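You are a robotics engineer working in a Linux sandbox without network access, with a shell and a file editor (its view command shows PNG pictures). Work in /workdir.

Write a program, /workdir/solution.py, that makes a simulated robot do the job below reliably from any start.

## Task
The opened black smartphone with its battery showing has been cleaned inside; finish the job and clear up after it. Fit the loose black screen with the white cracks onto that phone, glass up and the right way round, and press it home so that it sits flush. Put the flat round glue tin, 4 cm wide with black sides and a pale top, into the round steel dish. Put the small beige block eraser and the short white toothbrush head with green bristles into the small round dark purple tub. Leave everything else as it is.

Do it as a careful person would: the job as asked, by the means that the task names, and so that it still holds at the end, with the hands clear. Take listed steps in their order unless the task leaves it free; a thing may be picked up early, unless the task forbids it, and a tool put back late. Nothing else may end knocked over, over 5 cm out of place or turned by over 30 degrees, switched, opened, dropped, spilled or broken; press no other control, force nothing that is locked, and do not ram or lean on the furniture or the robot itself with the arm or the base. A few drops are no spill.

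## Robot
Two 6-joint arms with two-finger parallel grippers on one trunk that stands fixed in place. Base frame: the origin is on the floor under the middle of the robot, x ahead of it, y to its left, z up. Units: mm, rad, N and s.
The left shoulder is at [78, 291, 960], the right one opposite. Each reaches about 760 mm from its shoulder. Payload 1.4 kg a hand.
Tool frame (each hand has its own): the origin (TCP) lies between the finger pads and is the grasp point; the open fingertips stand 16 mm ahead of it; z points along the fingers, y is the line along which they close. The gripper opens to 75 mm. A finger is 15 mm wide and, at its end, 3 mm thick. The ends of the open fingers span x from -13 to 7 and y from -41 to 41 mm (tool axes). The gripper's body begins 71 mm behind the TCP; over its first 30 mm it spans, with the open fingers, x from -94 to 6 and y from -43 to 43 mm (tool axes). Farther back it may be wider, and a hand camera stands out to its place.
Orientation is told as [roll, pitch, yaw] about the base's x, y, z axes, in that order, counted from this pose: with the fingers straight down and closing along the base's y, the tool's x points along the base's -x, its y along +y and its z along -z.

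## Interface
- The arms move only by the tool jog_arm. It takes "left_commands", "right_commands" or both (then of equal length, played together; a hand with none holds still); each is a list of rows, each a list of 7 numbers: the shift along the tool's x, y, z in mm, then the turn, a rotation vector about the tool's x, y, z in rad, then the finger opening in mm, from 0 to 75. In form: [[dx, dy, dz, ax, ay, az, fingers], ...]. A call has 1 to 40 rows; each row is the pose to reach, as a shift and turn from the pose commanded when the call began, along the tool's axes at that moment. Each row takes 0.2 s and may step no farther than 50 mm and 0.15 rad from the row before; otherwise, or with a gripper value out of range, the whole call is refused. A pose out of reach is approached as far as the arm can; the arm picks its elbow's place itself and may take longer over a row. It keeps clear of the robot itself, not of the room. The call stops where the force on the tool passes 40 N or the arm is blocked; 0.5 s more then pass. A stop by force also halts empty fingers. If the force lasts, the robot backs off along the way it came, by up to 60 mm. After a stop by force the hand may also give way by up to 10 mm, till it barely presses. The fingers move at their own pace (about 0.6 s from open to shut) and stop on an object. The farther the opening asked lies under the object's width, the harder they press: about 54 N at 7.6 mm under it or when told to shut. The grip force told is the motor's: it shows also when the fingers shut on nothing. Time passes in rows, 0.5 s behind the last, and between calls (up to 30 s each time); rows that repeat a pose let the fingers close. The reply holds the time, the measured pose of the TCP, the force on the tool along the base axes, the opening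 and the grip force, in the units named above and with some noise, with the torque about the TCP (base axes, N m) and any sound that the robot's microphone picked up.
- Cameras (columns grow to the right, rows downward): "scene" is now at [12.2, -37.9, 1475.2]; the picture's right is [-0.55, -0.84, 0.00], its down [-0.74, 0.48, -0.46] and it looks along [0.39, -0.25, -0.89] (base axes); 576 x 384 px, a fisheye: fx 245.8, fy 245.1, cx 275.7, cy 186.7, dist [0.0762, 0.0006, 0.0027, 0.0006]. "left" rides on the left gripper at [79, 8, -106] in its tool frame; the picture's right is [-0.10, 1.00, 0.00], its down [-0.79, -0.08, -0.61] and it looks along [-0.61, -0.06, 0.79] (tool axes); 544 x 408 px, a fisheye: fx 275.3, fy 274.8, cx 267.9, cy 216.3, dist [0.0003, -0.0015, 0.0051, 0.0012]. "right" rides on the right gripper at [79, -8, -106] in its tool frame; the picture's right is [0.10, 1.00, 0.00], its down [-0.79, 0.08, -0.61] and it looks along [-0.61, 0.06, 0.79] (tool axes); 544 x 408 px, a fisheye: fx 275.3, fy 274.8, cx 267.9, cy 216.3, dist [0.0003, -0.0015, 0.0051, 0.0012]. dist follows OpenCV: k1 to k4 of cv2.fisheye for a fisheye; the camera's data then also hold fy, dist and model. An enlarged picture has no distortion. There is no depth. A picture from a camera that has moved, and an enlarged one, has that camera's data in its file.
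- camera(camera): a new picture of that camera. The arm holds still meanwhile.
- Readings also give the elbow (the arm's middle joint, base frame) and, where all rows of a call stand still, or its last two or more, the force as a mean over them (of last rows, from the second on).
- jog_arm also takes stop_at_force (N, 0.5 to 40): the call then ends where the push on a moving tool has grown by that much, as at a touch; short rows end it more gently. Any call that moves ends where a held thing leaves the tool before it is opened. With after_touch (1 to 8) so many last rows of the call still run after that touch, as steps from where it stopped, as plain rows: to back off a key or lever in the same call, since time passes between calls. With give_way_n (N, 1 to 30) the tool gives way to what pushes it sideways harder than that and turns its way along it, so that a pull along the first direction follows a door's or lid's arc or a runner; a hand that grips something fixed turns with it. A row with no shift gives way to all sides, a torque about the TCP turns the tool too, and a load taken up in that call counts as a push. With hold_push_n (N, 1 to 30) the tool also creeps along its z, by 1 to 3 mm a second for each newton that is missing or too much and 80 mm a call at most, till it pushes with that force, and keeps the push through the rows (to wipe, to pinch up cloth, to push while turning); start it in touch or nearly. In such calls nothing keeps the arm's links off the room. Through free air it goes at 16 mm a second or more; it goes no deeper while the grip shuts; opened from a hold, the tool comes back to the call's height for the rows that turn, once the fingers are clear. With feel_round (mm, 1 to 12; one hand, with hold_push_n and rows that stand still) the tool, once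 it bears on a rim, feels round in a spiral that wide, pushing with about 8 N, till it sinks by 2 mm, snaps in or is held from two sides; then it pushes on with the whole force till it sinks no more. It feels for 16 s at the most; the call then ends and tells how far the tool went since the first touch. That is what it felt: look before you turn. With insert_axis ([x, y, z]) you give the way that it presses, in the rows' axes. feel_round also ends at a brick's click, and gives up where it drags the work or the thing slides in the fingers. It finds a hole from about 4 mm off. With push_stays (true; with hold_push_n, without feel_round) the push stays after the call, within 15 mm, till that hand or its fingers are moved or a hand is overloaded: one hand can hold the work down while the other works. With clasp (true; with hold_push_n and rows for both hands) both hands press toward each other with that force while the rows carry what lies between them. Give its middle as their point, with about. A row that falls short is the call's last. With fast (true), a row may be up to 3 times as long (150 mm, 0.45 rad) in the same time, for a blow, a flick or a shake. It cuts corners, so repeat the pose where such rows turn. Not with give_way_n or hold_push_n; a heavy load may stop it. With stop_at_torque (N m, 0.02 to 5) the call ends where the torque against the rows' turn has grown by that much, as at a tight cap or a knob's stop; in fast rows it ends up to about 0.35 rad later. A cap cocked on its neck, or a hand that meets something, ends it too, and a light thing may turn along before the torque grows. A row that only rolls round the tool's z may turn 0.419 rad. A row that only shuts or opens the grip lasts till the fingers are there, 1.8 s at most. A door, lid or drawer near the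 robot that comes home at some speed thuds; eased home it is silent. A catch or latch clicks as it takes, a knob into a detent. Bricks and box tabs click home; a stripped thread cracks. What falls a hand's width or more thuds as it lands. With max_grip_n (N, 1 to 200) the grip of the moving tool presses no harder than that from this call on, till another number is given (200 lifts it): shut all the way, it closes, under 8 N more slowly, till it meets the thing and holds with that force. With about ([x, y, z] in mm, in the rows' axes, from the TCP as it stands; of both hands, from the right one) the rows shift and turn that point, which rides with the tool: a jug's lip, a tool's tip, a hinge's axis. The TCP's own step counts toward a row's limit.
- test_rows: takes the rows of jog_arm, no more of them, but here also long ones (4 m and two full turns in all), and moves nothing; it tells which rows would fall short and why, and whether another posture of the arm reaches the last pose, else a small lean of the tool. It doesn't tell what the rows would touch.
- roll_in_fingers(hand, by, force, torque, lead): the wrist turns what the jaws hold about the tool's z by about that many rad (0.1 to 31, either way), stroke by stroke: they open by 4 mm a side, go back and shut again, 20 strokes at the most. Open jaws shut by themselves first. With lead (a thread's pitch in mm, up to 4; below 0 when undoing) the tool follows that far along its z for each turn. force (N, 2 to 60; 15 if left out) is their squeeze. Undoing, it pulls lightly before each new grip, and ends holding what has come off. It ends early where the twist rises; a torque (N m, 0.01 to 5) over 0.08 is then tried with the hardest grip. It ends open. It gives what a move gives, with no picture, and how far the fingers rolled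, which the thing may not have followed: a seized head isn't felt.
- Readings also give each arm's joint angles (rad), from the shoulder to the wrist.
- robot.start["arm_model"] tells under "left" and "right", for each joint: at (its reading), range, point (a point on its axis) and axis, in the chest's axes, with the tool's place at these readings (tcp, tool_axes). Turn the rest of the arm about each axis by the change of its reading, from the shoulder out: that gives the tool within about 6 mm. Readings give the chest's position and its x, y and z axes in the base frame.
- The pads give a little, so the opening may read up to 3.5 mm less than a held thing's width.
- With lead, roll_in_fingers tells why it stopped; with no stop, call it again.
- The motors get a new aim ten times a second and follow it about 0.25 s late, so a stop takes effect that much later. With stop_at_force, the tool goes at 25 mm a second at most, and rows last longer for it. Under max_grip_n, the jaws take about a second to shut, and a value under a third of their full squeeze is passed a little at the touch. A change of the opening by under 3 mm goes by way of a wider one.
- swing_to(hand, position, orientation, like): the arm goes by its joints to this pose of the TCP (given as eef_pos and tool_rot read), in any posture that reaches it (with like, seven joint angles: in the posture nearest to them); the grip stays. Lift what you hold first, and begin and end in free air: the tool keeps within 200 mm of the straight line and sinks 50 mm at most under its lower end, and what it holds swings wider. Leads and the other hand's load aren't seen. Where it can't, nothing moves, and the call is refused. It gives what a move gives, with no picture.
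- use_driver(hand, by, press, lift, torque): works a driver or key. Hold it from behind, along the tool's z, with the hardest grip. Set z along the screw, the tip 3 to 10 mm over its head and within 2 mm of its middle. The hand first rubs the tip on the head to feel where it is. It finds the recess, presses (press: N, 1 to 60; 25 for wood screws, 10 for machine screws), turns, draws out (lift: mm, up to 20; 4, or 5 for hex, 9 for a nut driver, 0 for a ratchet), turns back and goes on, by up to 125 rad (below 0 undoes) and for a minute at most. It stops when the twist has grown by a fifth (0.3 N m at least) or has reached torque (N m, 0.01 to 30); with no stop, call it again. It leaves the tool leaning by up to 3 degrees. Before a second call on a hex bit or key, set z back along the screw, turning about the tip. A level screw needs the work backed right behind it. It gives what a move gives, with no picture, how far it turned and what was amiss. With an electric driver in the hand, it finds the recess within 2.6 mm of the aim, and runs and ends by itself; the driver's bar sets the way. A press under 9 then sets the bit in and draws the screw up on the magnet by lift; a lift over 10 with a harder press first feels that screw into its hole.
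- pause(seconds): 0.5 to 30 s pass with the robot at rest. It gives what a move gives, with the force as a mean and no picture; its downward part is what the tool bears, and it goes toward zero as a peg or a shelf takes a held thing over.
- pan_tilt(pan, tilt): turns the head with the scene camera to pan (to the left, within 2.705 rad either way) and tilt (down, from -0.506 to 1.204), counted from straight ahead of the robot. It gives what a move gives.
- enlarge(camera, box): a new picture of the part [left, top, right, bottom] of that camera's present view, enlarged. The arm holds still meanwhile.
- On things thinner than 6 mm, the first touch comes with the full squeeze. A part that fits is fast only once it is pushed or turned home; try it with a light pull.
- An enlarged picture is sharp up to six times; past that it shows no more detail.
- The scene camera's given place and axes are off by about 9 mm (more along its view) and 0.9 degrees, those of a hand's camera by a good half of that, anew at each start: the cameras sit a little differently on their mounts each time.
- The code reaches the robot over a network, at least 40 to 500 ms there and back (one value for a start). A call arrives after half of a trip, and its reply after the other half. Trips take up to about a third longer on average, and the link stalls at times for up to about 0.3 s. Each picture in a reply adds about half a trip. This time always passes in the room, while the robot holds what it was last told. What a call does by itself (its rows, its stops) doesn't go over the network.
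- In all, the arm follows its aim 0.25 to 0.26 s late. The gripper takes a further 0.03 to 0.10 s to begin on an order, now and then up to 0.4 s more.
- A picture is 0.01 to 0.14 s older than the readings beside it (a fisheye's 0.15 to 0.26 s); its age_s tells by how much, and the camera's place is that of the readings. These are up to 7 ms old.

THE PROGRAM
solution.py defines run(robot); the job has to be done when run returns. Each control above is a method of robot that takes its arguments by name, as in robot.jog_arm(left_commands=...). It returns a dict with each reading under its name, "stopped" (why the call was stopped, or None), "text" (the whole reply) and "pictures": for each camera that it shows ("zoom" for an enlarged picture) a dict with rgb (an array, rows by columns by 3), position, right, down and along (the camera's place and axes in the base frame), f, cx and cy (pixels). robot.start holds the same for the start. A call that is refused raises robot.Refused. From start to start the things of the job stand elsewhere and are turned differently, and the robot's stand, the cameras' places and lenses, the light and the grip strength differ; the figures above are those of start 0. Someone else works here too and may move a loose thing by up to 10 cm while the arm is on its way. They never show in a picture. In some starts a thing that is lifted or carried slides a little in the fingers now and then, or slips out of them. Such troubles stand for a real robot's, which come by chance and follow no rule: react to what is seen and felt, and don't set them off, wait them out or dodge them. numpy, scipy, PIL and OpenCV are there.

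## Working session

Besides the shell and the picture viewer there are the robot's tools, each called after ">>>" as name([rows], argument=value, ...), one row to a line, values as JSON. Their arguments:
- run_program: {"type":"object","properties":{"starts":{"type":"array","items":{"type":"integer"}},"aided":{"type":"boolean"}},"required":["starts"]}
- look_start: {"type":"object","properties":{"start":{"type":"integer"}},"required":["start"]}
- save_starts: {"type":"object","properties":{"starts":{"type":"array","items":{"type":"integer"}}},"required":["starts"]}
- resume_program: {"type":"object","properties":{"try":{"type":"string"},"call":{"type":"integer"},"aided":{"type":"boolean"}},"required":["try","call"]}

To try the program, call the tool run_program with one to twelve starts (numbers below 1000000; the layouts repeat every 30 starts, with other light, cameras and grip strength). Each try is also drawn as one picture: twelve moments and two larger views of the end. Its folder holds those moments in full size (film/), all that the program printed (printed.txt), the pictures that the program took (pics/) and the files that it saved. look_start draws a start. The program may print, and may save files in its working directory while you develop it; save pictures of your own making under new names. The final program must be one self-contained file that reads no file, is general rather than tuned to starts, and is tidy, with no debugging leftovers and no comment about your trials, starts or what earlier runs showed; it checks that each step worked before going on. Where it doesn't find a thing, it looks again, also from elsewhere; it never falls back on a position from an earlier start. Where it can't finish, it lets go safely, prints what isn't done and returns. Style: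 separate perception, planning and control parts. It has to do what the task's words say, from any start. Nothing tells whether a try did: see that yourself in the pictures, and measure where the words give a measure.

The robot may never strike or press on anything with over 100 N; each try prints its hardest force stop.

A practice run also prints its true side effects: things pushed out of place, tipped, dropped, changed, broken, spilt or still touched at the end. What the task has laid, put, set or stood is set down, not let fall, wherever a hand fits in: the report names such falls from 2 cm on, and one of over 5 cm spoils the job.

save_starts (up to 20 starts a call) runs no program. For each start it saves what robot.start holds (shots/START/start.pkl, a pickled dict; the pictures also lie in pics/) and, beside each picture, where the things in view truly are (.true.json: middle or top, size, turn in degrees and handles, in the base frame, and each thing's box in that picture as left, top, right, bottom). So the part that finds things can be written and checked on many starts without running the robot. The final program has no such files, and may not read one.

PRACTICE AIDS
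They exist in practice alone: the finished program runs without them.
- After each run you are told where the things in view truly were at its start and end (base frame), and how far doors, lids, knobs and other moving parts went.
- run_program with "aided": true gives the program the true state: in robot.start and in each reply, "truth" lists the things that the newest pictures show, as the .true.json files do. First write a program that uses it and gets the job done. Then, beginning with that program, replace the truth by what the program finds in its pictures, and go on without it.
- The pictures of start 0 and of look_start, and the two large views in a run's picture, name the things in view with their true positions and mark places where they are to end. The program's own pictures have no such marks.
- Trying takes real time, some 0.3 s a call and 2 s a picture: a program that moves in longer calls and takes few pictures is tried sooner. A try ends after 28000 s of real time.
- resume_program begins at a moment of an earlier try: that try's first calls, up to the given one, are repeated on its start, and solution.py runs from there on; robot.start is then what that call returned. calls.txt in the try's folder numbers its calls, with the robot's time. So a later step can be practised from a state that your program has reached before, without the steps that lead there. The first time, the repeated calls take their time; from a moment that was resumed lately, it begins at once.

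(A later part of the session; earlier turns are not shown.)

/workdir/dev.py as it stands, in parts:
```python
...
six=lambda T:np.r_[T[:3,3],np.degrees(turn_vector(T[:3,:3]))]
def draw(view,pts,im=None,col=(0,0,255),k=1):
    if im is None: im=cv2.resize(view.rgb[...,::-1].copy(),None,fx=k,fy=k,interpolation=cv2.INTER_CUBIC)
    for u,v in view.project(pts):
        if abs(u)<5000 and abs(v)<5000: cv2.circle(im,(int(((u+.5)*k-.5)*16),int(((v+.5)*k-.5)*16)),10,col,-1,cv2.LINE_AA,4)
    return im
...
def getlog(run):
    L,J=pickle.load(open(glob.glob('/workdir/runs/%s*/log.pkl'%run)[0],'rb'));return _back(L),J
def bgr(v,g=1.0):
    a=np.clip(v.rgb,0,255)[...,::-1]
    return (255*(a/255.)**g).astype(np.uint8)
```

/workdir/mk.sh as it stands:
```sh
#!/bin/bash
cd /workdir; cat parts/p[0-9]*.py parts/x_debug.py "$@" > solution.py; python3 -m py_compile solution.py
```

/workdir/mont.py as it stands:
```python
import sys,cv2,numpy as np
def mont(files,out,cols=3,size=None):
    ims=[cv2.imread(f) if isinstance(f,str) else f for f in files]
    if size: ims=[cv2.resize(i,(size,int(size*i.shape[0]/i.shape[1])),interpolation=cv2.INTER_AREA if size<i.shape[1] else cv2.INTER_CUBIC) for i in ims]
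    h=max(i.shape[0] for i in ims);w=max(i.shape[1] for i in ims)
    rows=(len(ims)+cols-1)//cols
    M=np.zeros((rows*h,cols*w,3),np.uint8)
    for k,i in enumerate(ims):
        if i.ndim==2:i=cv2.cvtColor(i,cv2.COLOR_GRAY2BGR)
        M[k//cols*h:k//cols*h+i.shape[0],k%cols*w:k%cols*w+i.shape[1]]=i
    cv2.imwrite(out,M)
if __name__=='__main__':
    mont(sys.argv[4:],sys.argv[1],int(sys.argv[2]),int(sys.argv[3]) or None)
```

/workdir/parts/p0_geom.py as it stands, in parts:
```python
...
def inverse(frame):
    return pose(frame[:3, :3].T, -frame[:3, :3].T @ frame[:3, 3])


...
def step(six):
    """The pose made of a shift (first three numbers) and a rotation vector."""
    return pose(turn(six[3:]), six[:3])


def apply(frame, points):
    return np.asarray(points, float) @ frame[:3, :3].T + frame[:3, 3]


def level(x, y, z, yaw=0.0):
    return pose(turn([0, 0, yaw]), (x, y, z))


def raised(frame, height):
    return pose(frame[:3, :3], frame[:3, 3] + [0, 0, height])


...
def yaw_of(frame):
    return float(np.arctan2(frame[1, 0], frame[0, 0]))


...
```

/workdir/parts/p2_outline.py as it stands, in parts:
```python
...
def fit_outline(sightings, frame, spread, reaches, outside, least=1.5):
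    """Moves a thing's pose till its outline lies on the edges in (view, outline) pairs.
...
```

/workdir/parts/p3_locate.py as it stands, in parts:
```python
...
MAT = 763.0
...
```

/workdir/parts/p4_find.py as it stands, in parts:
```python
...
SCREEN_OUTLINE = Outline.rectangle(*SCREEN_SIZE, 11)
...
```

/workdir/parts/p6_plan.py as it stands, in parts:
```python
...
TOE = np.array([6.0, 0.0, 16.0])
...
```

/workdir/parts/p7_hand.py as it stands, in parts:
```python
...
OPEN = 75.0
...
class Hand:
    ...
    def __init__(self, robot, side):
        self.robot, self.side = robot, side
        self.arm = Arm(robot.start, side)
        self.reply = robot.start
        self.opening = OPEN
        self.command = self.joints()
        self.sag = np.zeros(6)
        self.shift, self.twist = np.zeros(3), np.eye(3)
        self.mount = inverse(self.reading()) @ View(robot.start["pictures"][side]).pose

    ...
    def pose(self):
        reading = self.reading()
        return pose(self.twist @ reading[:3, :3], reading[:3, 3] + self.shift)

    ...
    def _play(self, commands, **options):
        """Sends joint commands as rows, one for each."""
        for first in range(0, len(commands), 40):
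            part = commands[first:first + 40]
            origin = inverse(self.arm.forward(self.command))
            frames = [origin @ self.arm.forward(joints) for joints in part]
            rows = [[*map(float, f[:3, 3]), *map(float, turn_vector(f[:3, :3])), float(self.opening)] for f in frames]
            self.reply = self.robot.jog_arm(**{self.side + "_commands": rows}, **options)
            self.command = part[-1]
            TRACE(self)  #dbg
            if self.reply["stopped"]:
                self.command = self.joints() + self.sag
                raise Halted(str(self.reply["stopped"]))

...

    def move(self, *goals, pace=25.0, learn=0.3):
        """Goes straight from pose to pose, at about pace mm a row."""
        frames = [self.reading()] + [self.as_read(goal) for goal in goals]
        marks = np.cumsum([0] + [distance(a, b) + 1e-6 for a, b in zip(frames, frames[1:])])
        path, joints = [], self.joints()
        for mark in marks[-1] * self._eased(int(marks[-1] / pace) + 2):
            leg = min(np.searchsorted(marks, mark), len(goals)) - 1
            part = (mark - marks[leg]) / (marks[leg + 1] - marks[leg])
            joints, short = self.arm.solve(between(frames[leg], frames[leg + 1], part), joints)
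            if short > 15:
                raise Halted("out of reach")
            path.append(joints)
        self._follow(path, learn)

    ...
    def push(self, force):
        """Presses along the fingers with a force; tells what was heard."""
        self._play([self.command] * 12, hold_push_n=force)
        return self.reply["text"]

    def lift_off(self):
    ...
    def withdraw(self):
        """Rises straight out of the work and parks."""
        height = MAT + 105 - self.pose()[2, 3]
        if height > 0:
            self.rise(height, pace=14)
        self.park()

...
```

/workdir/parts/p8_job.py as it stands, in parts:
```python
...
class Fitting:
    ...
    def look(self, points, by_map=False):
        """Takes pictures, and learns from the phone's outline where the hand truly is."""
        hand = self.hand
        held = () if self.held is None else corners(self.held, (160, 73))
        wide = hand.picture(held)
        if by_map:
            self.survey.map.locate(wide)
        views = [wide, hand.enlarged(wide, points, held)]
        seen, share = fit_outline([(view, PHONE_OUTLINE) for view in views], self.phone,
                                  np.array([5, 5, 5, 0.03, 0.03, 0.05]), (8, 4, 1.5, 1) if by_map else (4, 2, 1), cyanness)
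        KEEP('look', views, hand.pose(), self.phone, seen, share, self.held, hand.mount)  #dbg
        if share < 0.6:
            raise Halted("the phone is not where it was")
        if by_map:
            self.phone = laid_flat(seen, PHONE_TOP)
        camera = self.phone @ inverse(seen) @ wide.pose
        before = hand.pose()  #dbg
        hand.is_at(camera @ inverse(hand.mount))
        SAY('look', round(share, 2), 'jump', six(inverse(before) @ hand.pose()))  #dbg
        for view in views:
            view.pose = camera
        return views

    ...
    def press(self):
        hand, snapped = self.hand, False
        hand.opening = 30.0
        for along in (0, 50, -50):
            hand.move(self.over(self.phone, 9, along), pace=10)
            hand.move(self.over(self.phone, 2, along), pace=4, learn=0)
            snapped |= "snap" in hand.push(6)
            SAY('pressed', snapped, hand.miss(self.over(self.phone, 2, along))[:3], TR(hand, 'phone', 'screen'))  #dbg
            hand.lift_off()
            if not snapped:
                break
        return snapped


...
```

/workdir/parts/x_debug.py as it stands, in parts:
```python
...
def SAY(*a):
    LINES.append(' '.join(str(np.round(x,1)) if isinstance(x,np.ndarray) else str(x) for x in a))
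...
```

>>> run_program(starts=[0], aided=true)

```text
start 0: the program crashed; ended at 116 s after 82 calls; force stops 0; side effects: none; picture: runs/020_start0/film.png
truly, at the start (base frame, mm): cracked phone middle [459.0, -44.0, 766.0], turned -93.0 degrees; UV glue tin middle [465.0, 95.0, 768.0], turned -90.0 degrees; screw dish top [658.0, 35.0, 784.0], turned -90.0 degrees; rubber eraser middle [581.0, -55.0, 773.0], turned -90.0 degrees; screw tub middle [386.0, 94.0, 781.0], turned 5.0 degrees; toothbrush head middle [523.0, 94.0, 769.0], turned -43.0 degrees; tape wad middle [391.0, 292.0, 761.0], turned -90.0 degrees; abrasive pad middle [408.0, -363.0, 767.0], turned -91.0 degrees; data plug middle [391.0, -330.0, 768.0], turned 165.0 degrees; backlight panel middle [476.0, 225.0, 761.0], turned -177.0 degrees; glue crumb middle [397.0, -269.0, 764.0], turned -90.0 degrees; laminator power switch middle [347.0, 425.0, 809.0], turned to -12.0 degrees (shut -12.0, open 12.0); back film middle [469.0, -346.0, 766.0], turned -90.0 degrees; cracked screen middle [383.0, -40.0, 765.0], turned -92.0 degrees; flux syringe plunger middle [437.0, -290.0, 766.0], slid to 0.0 (shut 0.0, open 19.0); steel tweezers arm middle [463.0, -308.0, 767.0], turned to 3.0 degrees (shut 3.0, open 0.0)
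truly, at the end (base frame, mm): cracked phone middle [459.0, -44.0, 766.0], turned -93.0 degrees; UV glue tin middle [465.0, 95.0, 768.0], turned -90.0 degrees; screw dish top [658.0, 35.0, 784.0], turned -90.0 degrees; rubber eraser middle [581.0, -55.0, 773.0], turned -90.0 degrees; screw tub middle [386.0, 94.0, 781.0], turned 5.0 degrees; toothbrush head middle [523.0, 94.0, 769.0], turned -43.0 degrees; cracked screen middle [459.0, -44.0, 771.0], turned -93.0 degrees; phone battery middle [459.0, -54.0, 766.0], turned -93.0 degrees; plastic disc middle [541.0, -30.0, 763.0], turned -90.0 degrees; eject pin middle [554.0, -47.0, 763.0], turned 100.0 degrees; camera bezel middle [547.0, 4.0, 764.0], turned -90.0 degrees; memory card middle [561.0, -84.0, 763.0], turned -90.0 degrees; liner strip middle [568.0, -65.0, 763.0], turned -90.0 degrees; moisture tab middle [571.0, -41.0, 763.0], turned -102.0 degrees; plastic pry disc middle [570.0, -21.0, 766.0], turned -90.0 degrees; pull tab middle [571.0, -2.0, 763.0], turned -90.0 degrees
truly, parts that move: laminator power switch turns from -12 (shut) to 12 (open) degrees: -12 at the start, -12 to -12 on the way, -12 at the end; flux syringe plunger slides from 0 (shut) to 19 (open) mm: 0 at the start, 0 to 0 on the way, 0 at the end; steel tweezers arm turns from 3 (shut) to 0 (open) degrees: 3 at the start, 3 to 3 on the way, 3 at the end; laminator lid turns from 0 (shut) to 100 (open) degrees: -0 at the start, -0 to -0 on the way, -0 at the end; laminator start button slides from 0 (shut) to 2 (open) mm: -0 at the start, -0 to -0 on the way, -0 at the end; black tweezers arm turns from 3 (shut) to 0 (open) degrees: 3 at the start, 3 to 3 on the way, 3 at the end; glue syringe plunger slides from 0 (shut) to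 19 (open) mm: 0 at the start, 0 to 0 on the way, 0 at the end
Traceback (most recent call last):
  File "solution.py", line 1541, in run
    try: _run(robot)
         ~~~~^^^^^^^
  File "solution.py", line 1497, in run
    undone = [] if job.fit_screen() else ["the screen is not pressed home on the phone"]
                   ~~~~~~~~~~~~~~^^
  File "solution.py", line 1475, in fit_screen
    if self.attempt(self.hands[side], Fitting(self.hands[side], end, tilt, self.survey)):
       ~~~~~~~~~~~~^^^^^^^^^^^^^^^^^^^^^^^^^^^^^^^^^^^^^^^^^^^^^^^^^^^^^^^^^^^^^^^^^^^^^
  File "solution.py", line 1465, in attempt
    hand.withdraw()
    ~~~~~~~~~~~~~^^
  File "solution.py", line 1138, in withdraw
    self.rise(height, pace=14)
    ~~~~~~~~~^^^^^^^^^^^^^^^^^
  File "solution.py", line 1073, in rise
    self.move(raised(self.pose(), height), pace=pace, learn=0)
    ~~~~~~~~~^^^^^^^^^^^^^^^^^^^^^^^^^^^^^^^^^^^^^^^^^^^^^^^^^
  File "solution.py", line 1068, in move
    raise Halted("out of reach")
<run_path>.Halted: out of reach
```

```bash
cd /workdir && cat runs/020_start0/say.txt; wc -l solution.py; ls runs/020_start0/pics | wc -l
```

```text
calib 0.9150141643059491 [  80.4    4.4 -105.7]
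calib 0.9072463768115943 [  68.7   -6.7 -103.4]
SURVEY screen [375 -33 766  88] phone [451 -36 770  86] tin [458 102 774   0] eraser [577 -49 772   0] brush [513 104 766 -42] tub [378 101 798   0] dish [648  42 812   0]
  scores slab screen 0.82/0.97 slab phone 0.56/1.00 tin 0.76 eraser 0.72 brush 0.77 tub 0.61 dish 0.46
PLAN screen right 0.0
look 1.0 jump [-16.9   6.7   2.6   2.4  -1.   -3.4]
screen 0.63 [-0.3 75.6 -4.5  0.4  0.4  2. ]
look 0.99 jump [ 1.8 -1.5 -1.3  0.1 -0.3 -0.1]
screen 0.67 [-0.5 75.7 -3.7  0.9  0.1  1.8]
look 0.98 jump [ 1.5 -0.8  0.4 -0.1  0.1  0.1]
screen 0.66 [-0.6 75.7 -3.7  0.9  0.   1.9]
look 1.0 jump [ 0.2 -0.1 -0.   0.1 -0.1  0.1]
screen 0.65 [-0.6 75.6 -3.7  0.8  0.2  1.8]
on glass [-0.4 -0.  -1.7]
look 0.84 jump [ 0.3  0.8  1.6  0.4 -0.4 -0.6]
screen 0.67 [-1.1 76.1 -4.   0.8  0.5  2.1]
on mat [0.3 1.1 4.7] phone=([460, -44, 766], -94, 0, [763, 770]) screen=([383, -40, 765], -92, 1, [763, 767])
width 69.4 phone=([460, -44, 766], -94, 0, [763, 770]) screen=([382, -40, 765], -92, 1, [763, 767])
held 0.64 [  0.2   0.  -11.4   1.6   0.7   0.1] phone=([460, -44, 766], -94, 0, [763, 770]) screen=([381, -40, 779], -92, 2, [776, 781])
look 1.0 jump [-1.5  0.2  2.9  1.2  0.2  0.5]
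!! 96.2 None ['heard: snap']
down [-0.3 -1.2 -0.7 -0.3 -0.2 -0. ] phone=([459, -44, 767], -93, 0, [763, 770]) screen=([459, -44, 771], -93, 0, [770, 772])
laid phone=([459, -44, 766], -93, 0, [763, 770]) screen=([459, -44, 771], -93, 0, [770, 772])
pressed False [-0.3 -0.   5.6] phone=([459, -44, 766], -93, 0, [763, 770]) screen=([459, -44, 771], -93, 0, [770, 772])
1543 solution.py
76
```

```bash
cd /workdir && python3 - <<'E'
s=open('parts/p7_hand.py').read()
s=s.replace("def move(self, *goals, pace=25.0, learn=0.3):","def move(self, *goals, pace=25.0, learn=0.3, tolerance=15.0):")
s=s.replace("if short > 15:","if short > tolerance:")
s=s.replace("self.move(raised(self.pose(), height), pace=pace, learn=0)","self.move(raised(self.pose(), height), pace=pace, learn=0, tolerance=np.inf)")
s=s.replace("            self.command = part[-1]\n","            self.command = part[-1]\n            self.snaps += \"heard: snap\" in self.reply[\"text\"]\n")
s=s.replace("        self.opening = OPEN\n","        self.opening = OPEN\n        self.snaps = 0\n")
s=s.replace('''        """Presses along the fingers with a force; tells what was heard."""
        self._play([self.command] * 12, hold_push_n=force)
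        return self.reply["text"]
''','''        """Presses along the fingers with a force."""
        self._play([self.command] * 12, hold_push_n=force)
''')
s=s.replace("height = MAT + 105 - self.pose()[2, 3]","height = MAT + 90 - self.pose()[2, 3]")
open('parts/p7_hand.py','w').write(s)
s=open('parts/p8_job.py').read()
s=s.replace('''        hand, snapped = self.hand, False
''','''        hand = self.hand
''').replace('''            snapped |= "snap" in hand.push(6)
            SAY('pressed', snapped,''','''            hand.push(6)
            SAY('pressed', hand.snaps,''').replace('''            if not snapped:
                break
        return snapped''','''            if not hand.snaps:
                break
        return hand.snaps > 0''')
open('parts/p8_job.py','w').write(s)
E
./mk.sh && echo ok
```

```text
ok
```

>>> run_program(starts=[0], aided=true)

```text
start 0: the program ran to its end; ended at 340 s after 183 calls; force stops 0; side effects: none; picture: runs/021_start0/film.png
truly, at the start (base frame, mm): cracked phone middle [459.0, -44.0, 766.0], turned -93.0 degrees; UV glue tin middle [465.0, 95.0, 768.0], turned -90.0 degrees; screw dish top [658.0, 35.0, 784.0], turned -90.0 degrees; rubber eraser middle [581.0, -55.0, 773.0], turned -90.0 degrees; screw tub middle [386.0, 94.0, 781.0], turned 5.0 degrees; toothbrush head middle [523.0, 94.0, 769.0], turned -43.0 degrees; tape wad middle [391.0, 292.0, 761.0], turned -90.0 degrees; abrasive pad middle [408.0, -363.0, 767.0], turned -91.0 degrees; data plug middle [391.0, -330.0, 768.0], turned 165.0 degrees; backlight panel middle [476.0, 225.0, 761.0], turned -177.0 degrees; glue crumb middle [397.0, -269.0, 764.0], turned -90.0 degrees; laminator power switch middle [347.0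, 425.0, 809.0], turned to -12.0 degrees (shut -12.0, open 12.0); back film middle [469.0, -346.0, 766.0], turned -90.0 degrees; cracked screen middle [383.0, -40.0, 765.0], turned -92.0 degrees; flux syringe plunger middle [437.0, -290.0, 766.0], slid to 0.0 (shut 0.0, open 19.0); steel tweezers arm middle [463.0, -308.0, 767.0], turned to 3.0 degrees (shut 3.0, open 0.0)
truly, at the end (base frame, mm): cracked phone middle [461.0, -44.0, 766.0], turned -94.0 degrees; UV glue tin middle [465.0, 95.0, 768.0], turned -90.0 degrees; screw dish top [658.0, 35.0, 784.0], turned -90.0 degrees; rubber eraser middle [386.0, 90.0, 773.0], turned -59.0 degrees; screw tub middle [388.0, 94.0, 780.0], turned 7.0 degrees; toothbrush head middle [387.0, 95.0, 784.0], turned -31.0 degrees; laminator lid middle [486.0, 452.0, 861.0], turned to -0.0 degrees (shut 0.0, open 100.0); tape wad middle [391.0, 292.0, 761.0], turned -90.0 degrees; contact strip middle [388.0, 279.0, 760.0], turned -90.0 degrees; contact strip middle [393.0, 277.0, 760.0], turned -90.0 degrees; data plug middle [391.0, -330.0, 768.0], turned 165.0 degrees; glue crumb middle [397.0, -269.0, 764.0], turned -90.0 degrees; abrasive pad middle [408.0, -363.0, 767.0], turned -91.0 degrees; flux syringe plunger middle [437.0, -290.0, 766.0], slid to 0.0 (shut 0.0, open 19.0); vacuum laminator middle [485.0, 452.0, 806.0], turned -90.0 degrees; steel spatula middle [408.0, -204.0, 765.0], turned 54.0 degrees
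truly, parts that move: laminator power switch turns from -12 (shut) to 12 (open) degrees: -12 at the start, -12 to -12 on the way, -12 at the end; flux syringe plunger slides from 0 (shut) to 19 (open) mm: 0 at the start, 0 to 0 on the way, 0 at the end; steel tweezers arm turns from 3 (shut) to 0 (open) degrees: 3 at the start, 3 to 3 on the way, 3 at the end; laminator lid turns from 0 (shut) to 100 (open) degrees: -0 at the start, -0 to -0 on the way, -0 at the end; laminator start button slides from 0 (shut) to 2 (open) mm: -0 at the start, -0 to -0 on the way, -0 at the end; black tweezers arm turns from 3 (shut) to 0 (open) degrees: 3 at the start, 3 to 3 on the way, 3 at the end; glue syringe plunger slides from 0 (shut) to 19 (open) mm: 0 at the start, 0 to 0 on the way, 0 at the end
Starting over: out of reach
Starting over: the tin is not where it was
Starting over: the tin is not where it was
Starting over: the tin is not where it was
Not done: the screen is not pressed home on the phone; the tin is not in the dish
```

```bash
cd /workdir && tail -n +17 runs/021_start0/say.txt
```

```text
held 0.68 [  0.1  -0.  -11.8   1.7   0.2   0.2] phone=([461, -44, 766], -94, 0, [763, 770]) screen=([381, -41, 778], -92, 2, [775, 781])
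look 1.0 jump [-2.4  1.1  4.8  1.8  0.3  0.6]
down [-1.1  1.4 -2.1  0.2  0.  -0. ] phone=([461, -44, 766], -94, 0, [763, 770]) screen=([458, -45, 772], -94, 2, [770, 774])
laid phone=([461, -44, 766], -94, 0, [763, 770]) screen=([459, -45, 771], -94, 1, [768, 773])
!! 105.6 None ['heard: snap']
pressed 1 [0.6 0.7 7.5] phone=([461, -44, 766], -94, 0, [763, 770]) screen=([460, -45, 771], -94, 0, [770, 772])
SURVEY screen [448 -36 779  86] tin [458 102 774   0] eraser [576 -49 772   0] brush [513 104 766 -42] tub [378 101 798   0] dish [648  42 812   0]
  scores slab screen 0.81/1.00 tin 0.71 eraser 0.72 brush 0.75 tub 0.62 dish 0.45
PLAN tin ('left', np.float64(-0.26), 0.7)
SURVEY screen [448 -36 779  86] tin [458 102 774   0] eraser [576 -49 772   0] brush [513 104 766 -42] tub [378 101 798   0] dish [648  42 812   0]
  scores dish 0.45 tin 0.02 tin 0.19 slab screen 0.81/1.00 tin 0.70 eraser 0.72 brush 0.75 tub 0.62 dish 0.45
PLAN tin ('left', np.float64(-0.26), 0.7)
sight tin n 50 d [ 0.4  0.2 -0.5] mis 0.5 shift [-6.7  7.8 -2.8]
SURVEY screen [448 -36 779  86] tin [458 102 774   0] eraser [576 -49 772   0] brush [513 104 766 -42] tub [378 101 798   0] dish [648  42 812   0]
  scores tin 0.98 tin 0.06 slab screen 0.81/1.00 tin 0.70 eraser 0.72 brush 0.75 tub 0.62 dish 0.45
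PLAN tin ('left', np.float64(-0.26), 0.7)
sight tin n 30 d [ 3.8  1.8 -5.1] mis 3.1 shift [-4.2  7.7 -9.1]
SURVEY screen [448 -36 779  86] tin [458 102 774   0] eraser [576 -49 772   0] brush [513 104 766 -42] tub [378 101 798   0] dish [648  42 812   0]
  scores tin 0.44 tin 0.02 slab screen 0.81/1.00 tin 0.70 eraser 0.72 brush 0.75 tub 0.62 dish 0.45
PLAN eraser ('right', np.float64(0.45), 0.5)
sight eraser n 140 d [-2.5  0.4  3.3] mis 0.3 shift [-7.9 10.8  3.5]
sight eraser n 123 d [-3.2  0.3  4.5] mis 0.6 shift [-8.3 10.4  3.2]
at grip [-3.6  0.4 -3.6] toe [574.5 -47.8 775.4] eraser=([581, -55, 773], -90, 7, [767, 779])
width 25.8 eraser=([583, -56, 773], -86, 7, [766, 779])
carried [377.9  98.  812.8] eraser=([389, 94, 809], -61, 3, [804, 814])
sight tub n 45 d [-0.5  0.1 -4.3] mis 2.3 shift [-7.  13.8 -2.8]
sighted [379.4 101.5 806.7] tub=([386, 94, 781], 5, 2, [763, 799])
lowered [-0.1 -0.7 -2.9] [375.9  98.  776.6] low 770.0513537444822 eraser=([384, 92, 779], -60, 4, [773, 784]) tub=([386, 94, 781], 5, 2, [763, 799])
let go eraser=([384, 91, 773], -60, 2, [768, 778]) tub=([386, 94, 781], 5, 2, [763, 798])
SURVEY screen [448 -36 779  86] tin [458 102 774   0] eraser [380  99 772   0] brush [513 104 766 -42] tub [378 101 798   0] dish [648  42 812   0]
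  scores tub 0.37 slab screen 0.81/1.00 tin 0.70 eraser 0.50 brush 0.75 tub 0.63 dish 0.45
PLAN brush ('left', 0, 0.5)
sight brush n 76 d [ 1.9 -1.3 -0.4] mis 0.9 shift [-7.7  8.  -3. ]
sight brush n 61 d [ 2.  -0.8 -1. ] mis 0.7 shift [-6.8  5.7 -5.4]
at grip [-0.5  1.2  0.9] toe [514.5 104.6 761.4] brush=([523, 94, 769], -43, 0, [763, 776])
width 5.1 brush=([526, 95, 769], -41, 1, [763, 776])
carried [379.6  99.9 830.5] brush=([396, 92, 829], -33, 35, [805, 852])
sight tub n 77 d [ 0.4  1.4 -2.3] mis 1.1 shift [-4.   9.7 -1.8]
sighted [382.3 103.8 834. ] tub=([386, 94, 781], 5, 2, [763, 798])
lowered [ 0.9  0.5 -4.1] [378.9 102.3 795.5] low 770.9217092388818 brush=([393, 91, 791], -31, 36, [767, 815]) tub=([388, 94, 780], 7, 2, [763, 798])
let go brush=([387, 95, 784], -31, 2, [776, 791]) tub=([388, 94, 780], 7, 2, [763, 798])
SURVEY screen [448 -36 779  86] tin [458 102 774   0] brush [385 106 766 -34] tub [379 100 798   0] dish [648  42 812   0]
  scores tub 0.47 slab screen 0.81/1.00 tin 0.70 eraser 0.22 brush 0.49 tub 0.61 dish 0.45
```

```bash
cd /workdir && cat > a.py <<'E'
from dev import *
L,J=getlog('021')
ims=[]
for k in L:
    if k[0]=='sight':
        v=k[2];im=bgr(v);im[v.usable==0]//=2
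        im=draw(v,[k[4][:3,3]],im)
        ims.append(im)
mont(ims,'v/m.png',4,400)
E
python3 a.py
```

```text
(no output)
```

View /workdir/v/m.png

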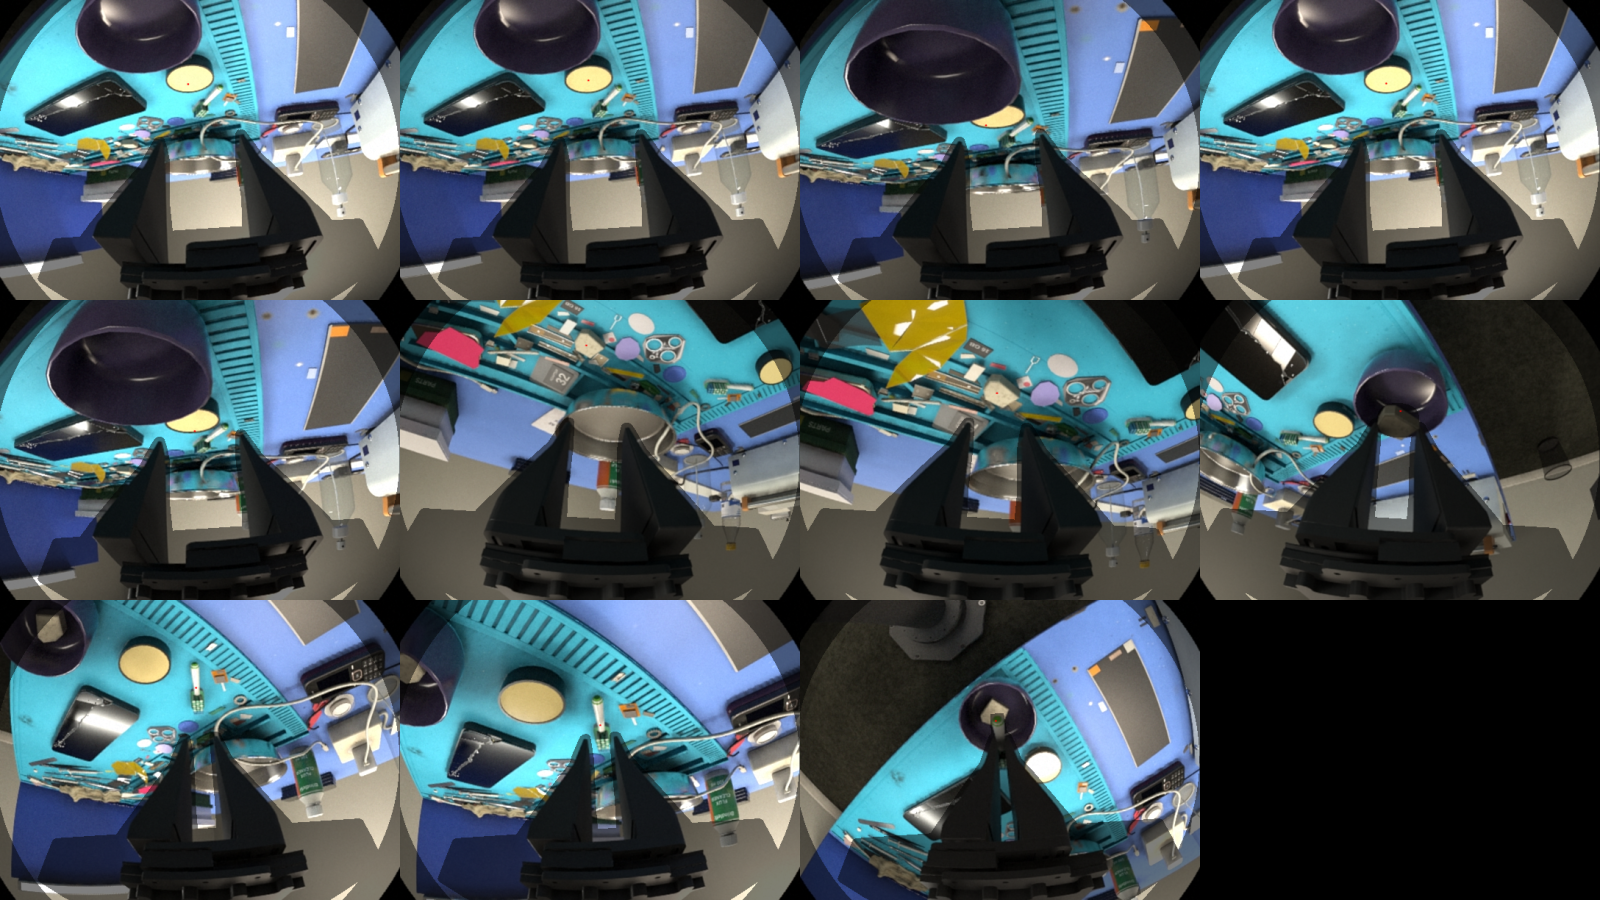

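```bash
cd /workdir && cat > a.py <<'E'
from dev import *
L,J=getlog(sys.argv[1])
np.set_printoptions(precision=1,suppress=True,linewidth=200)
for i,j in enumerate(J):
    if int(sys.argv[2])<=i<int(sys.argv[3]):
        print(i,j[0][0],'toe',apply(j[6],TOE),'cmd-act',apply(j[7],TOE)-apply(j[6],TOE),'lead',1000*(j[1]-j[2]),'sag',1000*j[3],'F',np.array(j[4]))
E
python3 a.py 021 70 125
```

```text
70 r toe [383.1  86.  780.3] cmd-act [ -6.4  -3.5 -18. ] lead [ 3.3 37.1  1.  -2.  -3.2  5.9] sag [ 1.8 13.1 10.8 -5.   2.5 -0.6] F [-1.3 -0.5  1. ]
71 r toe [382.3  85.7 778.3] cmd-act [ -5.6  -3.3 -16. ] lead [ 2.5 31.8  3.3 -4.  -3.3  5.2] sag [ 1.8 13.1 10.8 -5.   2.5 -0.6] F [-2.4 -2.7  0.6]
72 r toe [383.8  83.8 837.6] cmd-act [-2.9  0.9 -1.6] lead [ 4.4 -0.   6.3 -2.6 -2.4  2.8] sag [ 1.8 13.1 10.8 -5.   2.5 -0.6] F [-1.6 -0.7 -1.7]
73 r toe [ 307.1 -305.1 1160.2] cmd-act [ 1.8  3.3 -4.9] lead [38.2 12.5  5.4  2.1 37.5 13.8] sag [ 1.8 13.1 10.8 -5.   2.5 -0.6] F [0.1 0.7 1.3]
74 l toe [510.5 104.7 832. ] cmd-act [-1.5  0.3 -7.1] lead [-0.2 17.8 -4.8  3.6 -3.7 -6.1] sag [-3.   3.2  2.7 -4.9 -2.5  1.3] F [ 1.  -0.4  1. ]
75 l toe [517.7  97.2 783.3] cmd-act [ 2.2 -0.8 -2.9] lead [ -2.   16.8 -18.5   6.2  -6.9  -6.4] sag [-3.1  4.  -0.2 -2.  -2.   0.5] F [-3.   0.6  1.3]
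76 l toe [518.   99.7 773.7] cmd-act [ 0.6  0.2 -4.3] lead [-3.7 12.  -2.6 -7.3 -7.3  3.1] sag [-3.   4.2 -3.2  0.7 -2.6 -0. ] F [-5.7  1.3  1.6]
77 l toe [517.8  97.  775.8] cmd-act [ 2.7 -0.5  0.2] lead [-2.   4.2 -6.2 -4.3 -3.8 -4. ] sag [-2.3  3.  -2.8 -1.4 -3.1 -0.6] F [-6.3  1.9  0.9]
78 l toe [520.8  98.  766.8] cmd-act [-2.2  2.1 -6.2] lead [ -2.6   5.9  15.8 -17.   -0.4   0.5] sag [-2.7  3.2 -3.1 -2.2 -2.7 -0.4] F [-1.4  0.4  2.1]
79 l toe [521.7  98.3 765.7] cmd-act [-3.1  1.9 -5. ] lead [-1.2  6.1  7.6 -1.8  0.4  0.6] sag [-2.7  3.2 -3.1 -2.2 -2.7 -0.4] F [ 1.6 -0.4  3.1]
80 l toe [385.9  93.5 828.5] cmd-act [-1.2  0.2 -2.9] lead [ 3.3 11.  -4.8  4.5  6.1  5.4] sag [-2.7  3.2 -3.1 -2.2 -2.7 -0.4] F [-0.4  1.  -0.2]
81 l toe [383.2  92.4 819.1] cmd-act [-1.8 -0.2 -4.5] lead [ 5.9 14.4 -3.8  2.   7.9  6.5] sag [-1.8  2.  -3.  -0.5 -1.  -0.2] F [-4.7  4.3  0.7]
82 l toe [382.6  92.4 790. ] cmd-act [-1.6 -0.1 -9.2] lead [  5.4  15.9  10.7 -20.6   6.9   2.7] sag [-0.4  2.1 -3.8  0.6  0.8  0.3] F [0.6 0.1 3.3]
83 l toe [382.7  92.2 787. ] cmd-act [-1.7  0.  -6.1] lead [ 5.6 15.2  0.7 -5.8  7.1  1. ] sag [-0.4  2.1 -3.8  0.6  0.8  0.3] F [-0.1  0.3  1.2]
84 l toe [382.5  93.  837.1] cmd-act [ 2.5 -1.9  7.4] lead [  0.8 -20.7  -0.1  -2.4   0.6   1.5] sag [-0.4  2.1 -3.8  0.6  0.8  0.3] F [ 1.2 -0.7 -2. ]
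85 l toe [ 307.9  300.4 1162.3] cmd-act [-1.7  0.8 -0.7] lead [-5.2 -2.4  1.5  5.2 -2.8 -0.6] sag [-0.4  2.1 -3.8  0.6  0.8  0.3] F [ 1.  -1.1  1.6]
```

```bash
cd /workdir && python3 a.py 021 24 44; python3 a.py 021 56 70
```

```text
24 r toe [455.3 -60.1 783. ] cmd-act [ 0.1 -0.8 -2.1] lead [ -1.7  13.9 -17.3  11.3  -0.6  -1.6] sag [-0.7 -0.8  2.7 -1.8 -2.4  0.4] F [-6.  -3.6 -0.2]
25 r toe [456.3 -58.3 786.5] cmd-act [-0.9  0.5  0.2] lead [ 2.3 -2.2  3.9 -1.3  1.4  4.2] sag [-0.1  0.  -0.3  1.2 -1.9  1.3] F [ 0.2  0.3 -0.1]
26 r toe [457.6 -57.6 782.2] cmd-act [-2.1 -1.4 -2.4] lead [ 1.3 -0.  11.8 -2.9  2.1 -3.5] sag [-0.1 -0.4  0.9  0.5 -1.6  1. ] F [1.2 1.  1.1]
27 r toe [457.5 -57.6 782.2] cmd-act [-2.4 -1.3 -2.8] lead [ 1.7 -2.1 17.4 -7.   2.2 -2.8] sag [ 0.2 -0.3  2.7  0.  -1.1  0.8] F [0.7 0.1 0.6]
28 r toe [456.7 -57.2 781.1] cmd-act [-1.7 -1.9 -2.1] lead [-0.4  0.8  8.7 -0.5  1.7 -1.5] sag [ 0.3 -0.7  4.7 -1.2 -0.9  0.4] F [5.  2.7 0.3]
29 r toe [457.3 -58.7 781.2] cmd-act [-2.3 -1.6 -2.3] lead [ 0.8 -0.  11.4 -2.1  1.8  1.1] sag [ 0.  -0.4  5.1 -0.8 -0.6  0.6] F [4.4 4.5 1.5]
30 r toe [455.5 -58.2 780.3] cmd-act [-1.3 -0.7 -1.7] lead [ 0.8  1.4  5.2 -0.7  0.6 -2.1] sag [ 0.4 -0.3  6.  -1.  -0.4  0.5] F [ 2.5  1.9 -0.6]
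31 r toe [455.9 -59.  779.9] cmd-act [-0.4 -0.9 -1. ] lead [-0.3 -2.8 10.2 -5.5  1.3 -4.4] sag [ 0.1  0.   5.4 -0.9 -0.4  0.1] F [-0.7 -0.3  0.3]
32 r toe [456.1 -58.5 778.4] cmd-act [-1.4 -0.8 -2.8] lead [ 1.1 -1.7 15.4 -9.7  1.3 -3.4] sag [ 0.3 -0.6  6.3 -1.7 -0.1 -0.2] F [-0.6  0.4  0.8]
33 r toe [455.1 -59.4 772.5] cmd-act [-1.3 -0.9 -3.4] lead [  0.6  15.5 -14.1  11.    1.4  -0.1] sag [ 0.3 -0.6  6.3 -1.7 -0.1 -0.2] F [-7.7 -5.8  0. ]
34 r toe [454.7 -59.6 772. ] cmd-act [0.8 0.8 0.4] lead [ 1.3 -0.5 -1.2 -2.6  2.4 -0.1] sag [ 0.3 -0.6  6.3 -1.7 -0.1 -0.2] F [-10.3  -7.5  -1.4]
35 r toe [455.9 -58.9 771.5] cmd-act [-0.3  0.1  0.9] lead [ 1.  -0.4 -2.6  4.4  1.2 -0.2] sag [ 0.3 -0.6  6.3 -1.7 -0.1 -0.2] F [-0.2 -0.7  0. ]
36 r toe [453.5 -60.7 778.1] cmd-act [ 3.2  2.6 10. ] lead [  0.4 -15.4 -13.5  10.1  -0.5  -0.3] sag [ 0.3 -0.6  6.3 -1.7 -0.1 -0.2] F [-3.4 -1.3 -2.1]
37 r toe [454.6 -59.4 785.2] cmd-act [-0.4 -1.6 -3.9] lead [-2.8 10.  -2.9  1.9 -3.1 -8.8] sag [ 0.3 -0.6  6.3 -1.7 -0.1 -0.2] F [-2.5  0.8  0. ]
38 r toe [454.5 -60.2 774.3] cmd-act [-0.9 -0.2 -0.1] lead [ 1.6  2.3 -2.7  5.1  1.9 -1.3] sag [ 0.3 -1.   4.2 -0.9 -0.1 -1.3] F [-9.6 -6.6  1. ]
39 r toe [455.4 -59.1 772.8] cmd-act [-1.8 -1.3  1.3] lead [ -1.8  22.5 -46.   43.5  -5.   -2.7] sag [ 0.3 -1.   4.2 -0.9 -0.1 -1.3] F [4.3 3.9 7.6]
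40 r toe [457.  -58.5 773.9] cmd-act [-0.3  0.4 13.2] lead [  0.3 -18.8 -16.8  32.1  -2.5  -2.2] sag [ 0.3 -1.   4.2 -0.9 -0.1 -1.3] F [0.4 2.2 2.5]
41 r toe [454.3 -60.  776.9] cmd-act [ 4.   2.6 11.4] lead [ -0.  -21.2  -8.4   5.3   1.2   0.2] sag [ 0.3 -1.   4.2 -0.9 -0.1 -1.3] F [ 0.4  0.5 -1.9]
42 r toe [454.  -59.5 785.3] cmd-act [1.6 0.5 5.9] lead [  0.2 -11.7  -2.1   4.4   3.   -3.1] sag [ 0.3 -1.   4.2 -0.9 -0.1 -1.3] F [ 0.8  0.3 -1.7]
43 r toe [467.7 -50.5 850.4] cmd-act [ -3.2  -1.4 -12.8] lead [ 2.2  6.5 43.4  0.   2.   2.2] sag [ 0.3 -1.   4.2 -0.9 -0.1 -1.3] F [-2.6 -1.7  1. ]
56 r toe [576.7 -44.4 848.5] cmd-act [ -3.6  -3.2 -20.6] lead [ 0.6 34.1  6.1 -4.7  7.3 -6.6] sag [3.3 2.  2.7 1.8 2.9 1.7] F [-3.  -1.9  1.2]
57 r toe [582.6 -58.  797.3] cmd-act [ -4.7  -3.6 -17.7] lead [ -2.1  20.5  23.7 -18.    1.4   1.8] sag [ 1.6  5.   4.3  0.2  3.3 -1.3] F [-7.3 -3.8 -0.3]
58 r toe [582.8 -57.3 785.7] cmd-act [ -7.1  -3.9 -20.2] lead [  2.9  23.1  27.  -16.7  12.5   0.3] sag [ 1.4  6.1  7.3 -2.8  3.7 -1.8] F [-9.8 -4.5  0.4]
59 r toe [583.7 -56.5 785.8] cmd-act [ -6.1  -4.6 -15.2] lead [  1.    9.7  35.  -18.6  11.6  -1.9] sag [ 1.5  7.6 10.3 -5.8  5.4 -1.4] F [-2.7 -1.4  0.4]
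60 r toe [582.5 -58.7 782.6] cmd-act [ -4.6  -3.6 -12.7] lead [  1.8   7.9  30.6 -19.5  11.4  -6. ] sag [ 1.3  8.  12.3 -7.8  6.1 -2. ] F [-3.1 -1.2  1.2]
61 r toe [582.  -57.7 782.8] cmd-act [ -4.8  -3.1 -13.4] lead [  2.1   8.4  32.5 -22.2  11.2  -0.2] sag [ 1.6  8.  14.3 -9.8  6.5 -1.9] F [ 2.4  0.9 -0.2]
62 r toe [581.8 -58.6 778.9] cmd-act [ -4.2  -3.4 -10.1] lead [ 1.1 10.1 15.1 -4.7 10.4 -2.5] sag [  1.4   8.1  16.3 -11.8   7.   -1.7] F [ 9.   2.8 -0.7]
63 r toe [581.8 -58.2 772.1] cmd-act [ -6.4  -4.2 -20.3] lead [ 1.6 37.3 -1.5  2.5  9.7 -6.2] sag [  1.5   8.5  15.7 -10.2   7.2  -2.1] F [-5.6 -2.3  1.1]
64 r toe [581.9 -58.2 772.1] cmd-act [ -6.4  -4.5 -19.9] lead [ 1.1 36.4 -1.5  3.7 10.2 -4.1] sag [  1.5   8.5  15.7 -10.2   7.2  -2.1] F [-4.3 -1.7  2.1]
65 r toe [581.9 -58.2 772.1] cmd-act [ -6.6  -4.7 -20.5] lead [ 1.1 38.4 -3.5  5.7 10.6 -4.1] sag [ 1.5 10.5 13.7 -8.2  7.5 -2.2] F [-3.7 -1.9  1. ]
66 r toe [582.4 -58.2 769.8] cmd-act [ -7.2  -4.6 -18.2] lead [ 1.1 25.3 14.4 -4.1  9.7 -2.4] sag [ 1.4 12.5 11.7 -6.2  7.8 -2.4] F [-2.7 -1.6  1.1]
67 r toe [386.6  89.5 810.4] cmd-act [ -6.5  -2.3 -14.7] lead [ 4.2 26.   7.9 -2.6 -5.9  4.1] sag [ 1.4 12.5 11.7 -6.2  7.8 -2.4] F [-3.4 -4.7  0.6]
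68 r toe [384.6  85.6 808.7] cmd-act [-3.9 -3.3 -9.5] lead [-0.2 14.2 10.1 -1.7 -5.8 -3.3] sag [ 1.4 12.9 11.1 -5.4  4.8 -1.9] F [-0.2 -0.4 -0.6]
69 r toe [384.1  86.3 809. ] cmd-act [-5.  -1.3 -9. ] lead [ 3.8 12.5 11.7 -5.6 -3.6  7. ] sag [ 1.6 13.2 10.5 -4.9  3.3 -1.2] F [ 0.9  3.  -1.7]
```

```bash
cd /workdir && cat > a.py <<'E'
from dev import *
np.set_printoptions(precision=1,suppress=True,linewidth=200)
for run in ('020','021'):
    L,J=getlog(run)
    for k in L:
        if k[0]=='look' and k[6] is None:
            views,hp,P,seen=k[1:5]
            for v in views: v.pose=level(*seen[:2,3],770,yaw_of(seen))@inverse(seen)@v.pose
            P=level(*seen[:2,3],770,yaw_of(seen))
            out=[]
            for pert in ([0,0,0,0,0,0],[2,-2,3,0.02,-0.02,0.02],[-2,2,-3,-0.02,0.02,-0.02]):
                S0=P@level(-0.5,75.7,-3.7,0.032)@step(np.array(pert))
                S,sh=fit_outline([(v,SCREEN_OUTLINE) for v in views],S0,np.array([5,5,5,.02,.02,.05]),(6,3,1.5,1),cyanness)
                out.append('%s %.2f'%(six(inverse(P)@S),sh))
            print(run,round(k[5],2),' | '.join(out))
E
python3 a.py
```

```text
020 1.0 [-0.5 75.6 -4.7  0.6  0.   2. ] 0.63 | [-1.  75.6 -5.   1.  -1.   1.9] 0.63 | [ 0.  75.6 -4.3  0.2  1.   2. ] 0.64
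020 0.99 [-0.5 75.6 -3.5  1.5  0.2  1.8] 0.68 | [-0.6 75.4 -4.2  1.8 -0.4  1.9] 0.67 | [-0.5 75.8 -2.8  1.3  0.8  1.6] 0.68
020 0.98 [-0.6 75.6 -3.8  1.5 -0.1  1.9] 0.67 | [-0.7 75.4 -4.4  1.8 -0.6  2. ] 0.66 | [-0.5 75.8 -2.9  1.2  0.6  1.7] 0.67
020 1.0 [-0.5 75.6 -3.4  1.7  0.3  1.7] 0.68 | [-0.6 75.4 -4.2  1.9 -0.3  1.9] 0.67 | [-0.4 75.8 -2.6  1.3  1.   1.6] 0.68
020 0.84 [-1.2 75.9 -4.4  1.3  0.2  2.2] 0.66 | [-1.3 75.7 -5.1  1.5 -0.4  2.4] 0.64 | [-1.1 76.2 -3.6  1.   0.8  2.1] 0.68
021 1.0 [-0.6 75.6 -4.6  0.7  0.   2. ] 0.61 | [-1.1 75.6 -4.9  1.3 -1.   2. ] 0.61 | [-0.1 75.6 -4.2 -0.   1.   2. ] 0.62
021 0.98 [-0.7 75.5 -4.   1.4 -0.3  1.9] 0.69 | [-0.7 75.4 -4.5  1.8 -0.7  2. ] 0.69 | [-0.7 75.7 -3.4  1.   0.2  1.8] 0.69
021 0.99 [-0.6 75.6 -3.3  1.7  0.3  1.8] 0.68 | [-0.7 75.4 -4.1  2.  -0.3  1.9] 0.68 | [-0.5 75.8 -2.5  1.4  0.9  1.6] 0.68
021 0.82 [-1.3 77.  -4.6  1.3  0.1  2.2] 0.67 | [-1.4 76.8 -5.3  1.5 -0.5  2.4] 0.65 | [-1.2 77.2 -3.8  1.   0.7  2.1] 0.68
```

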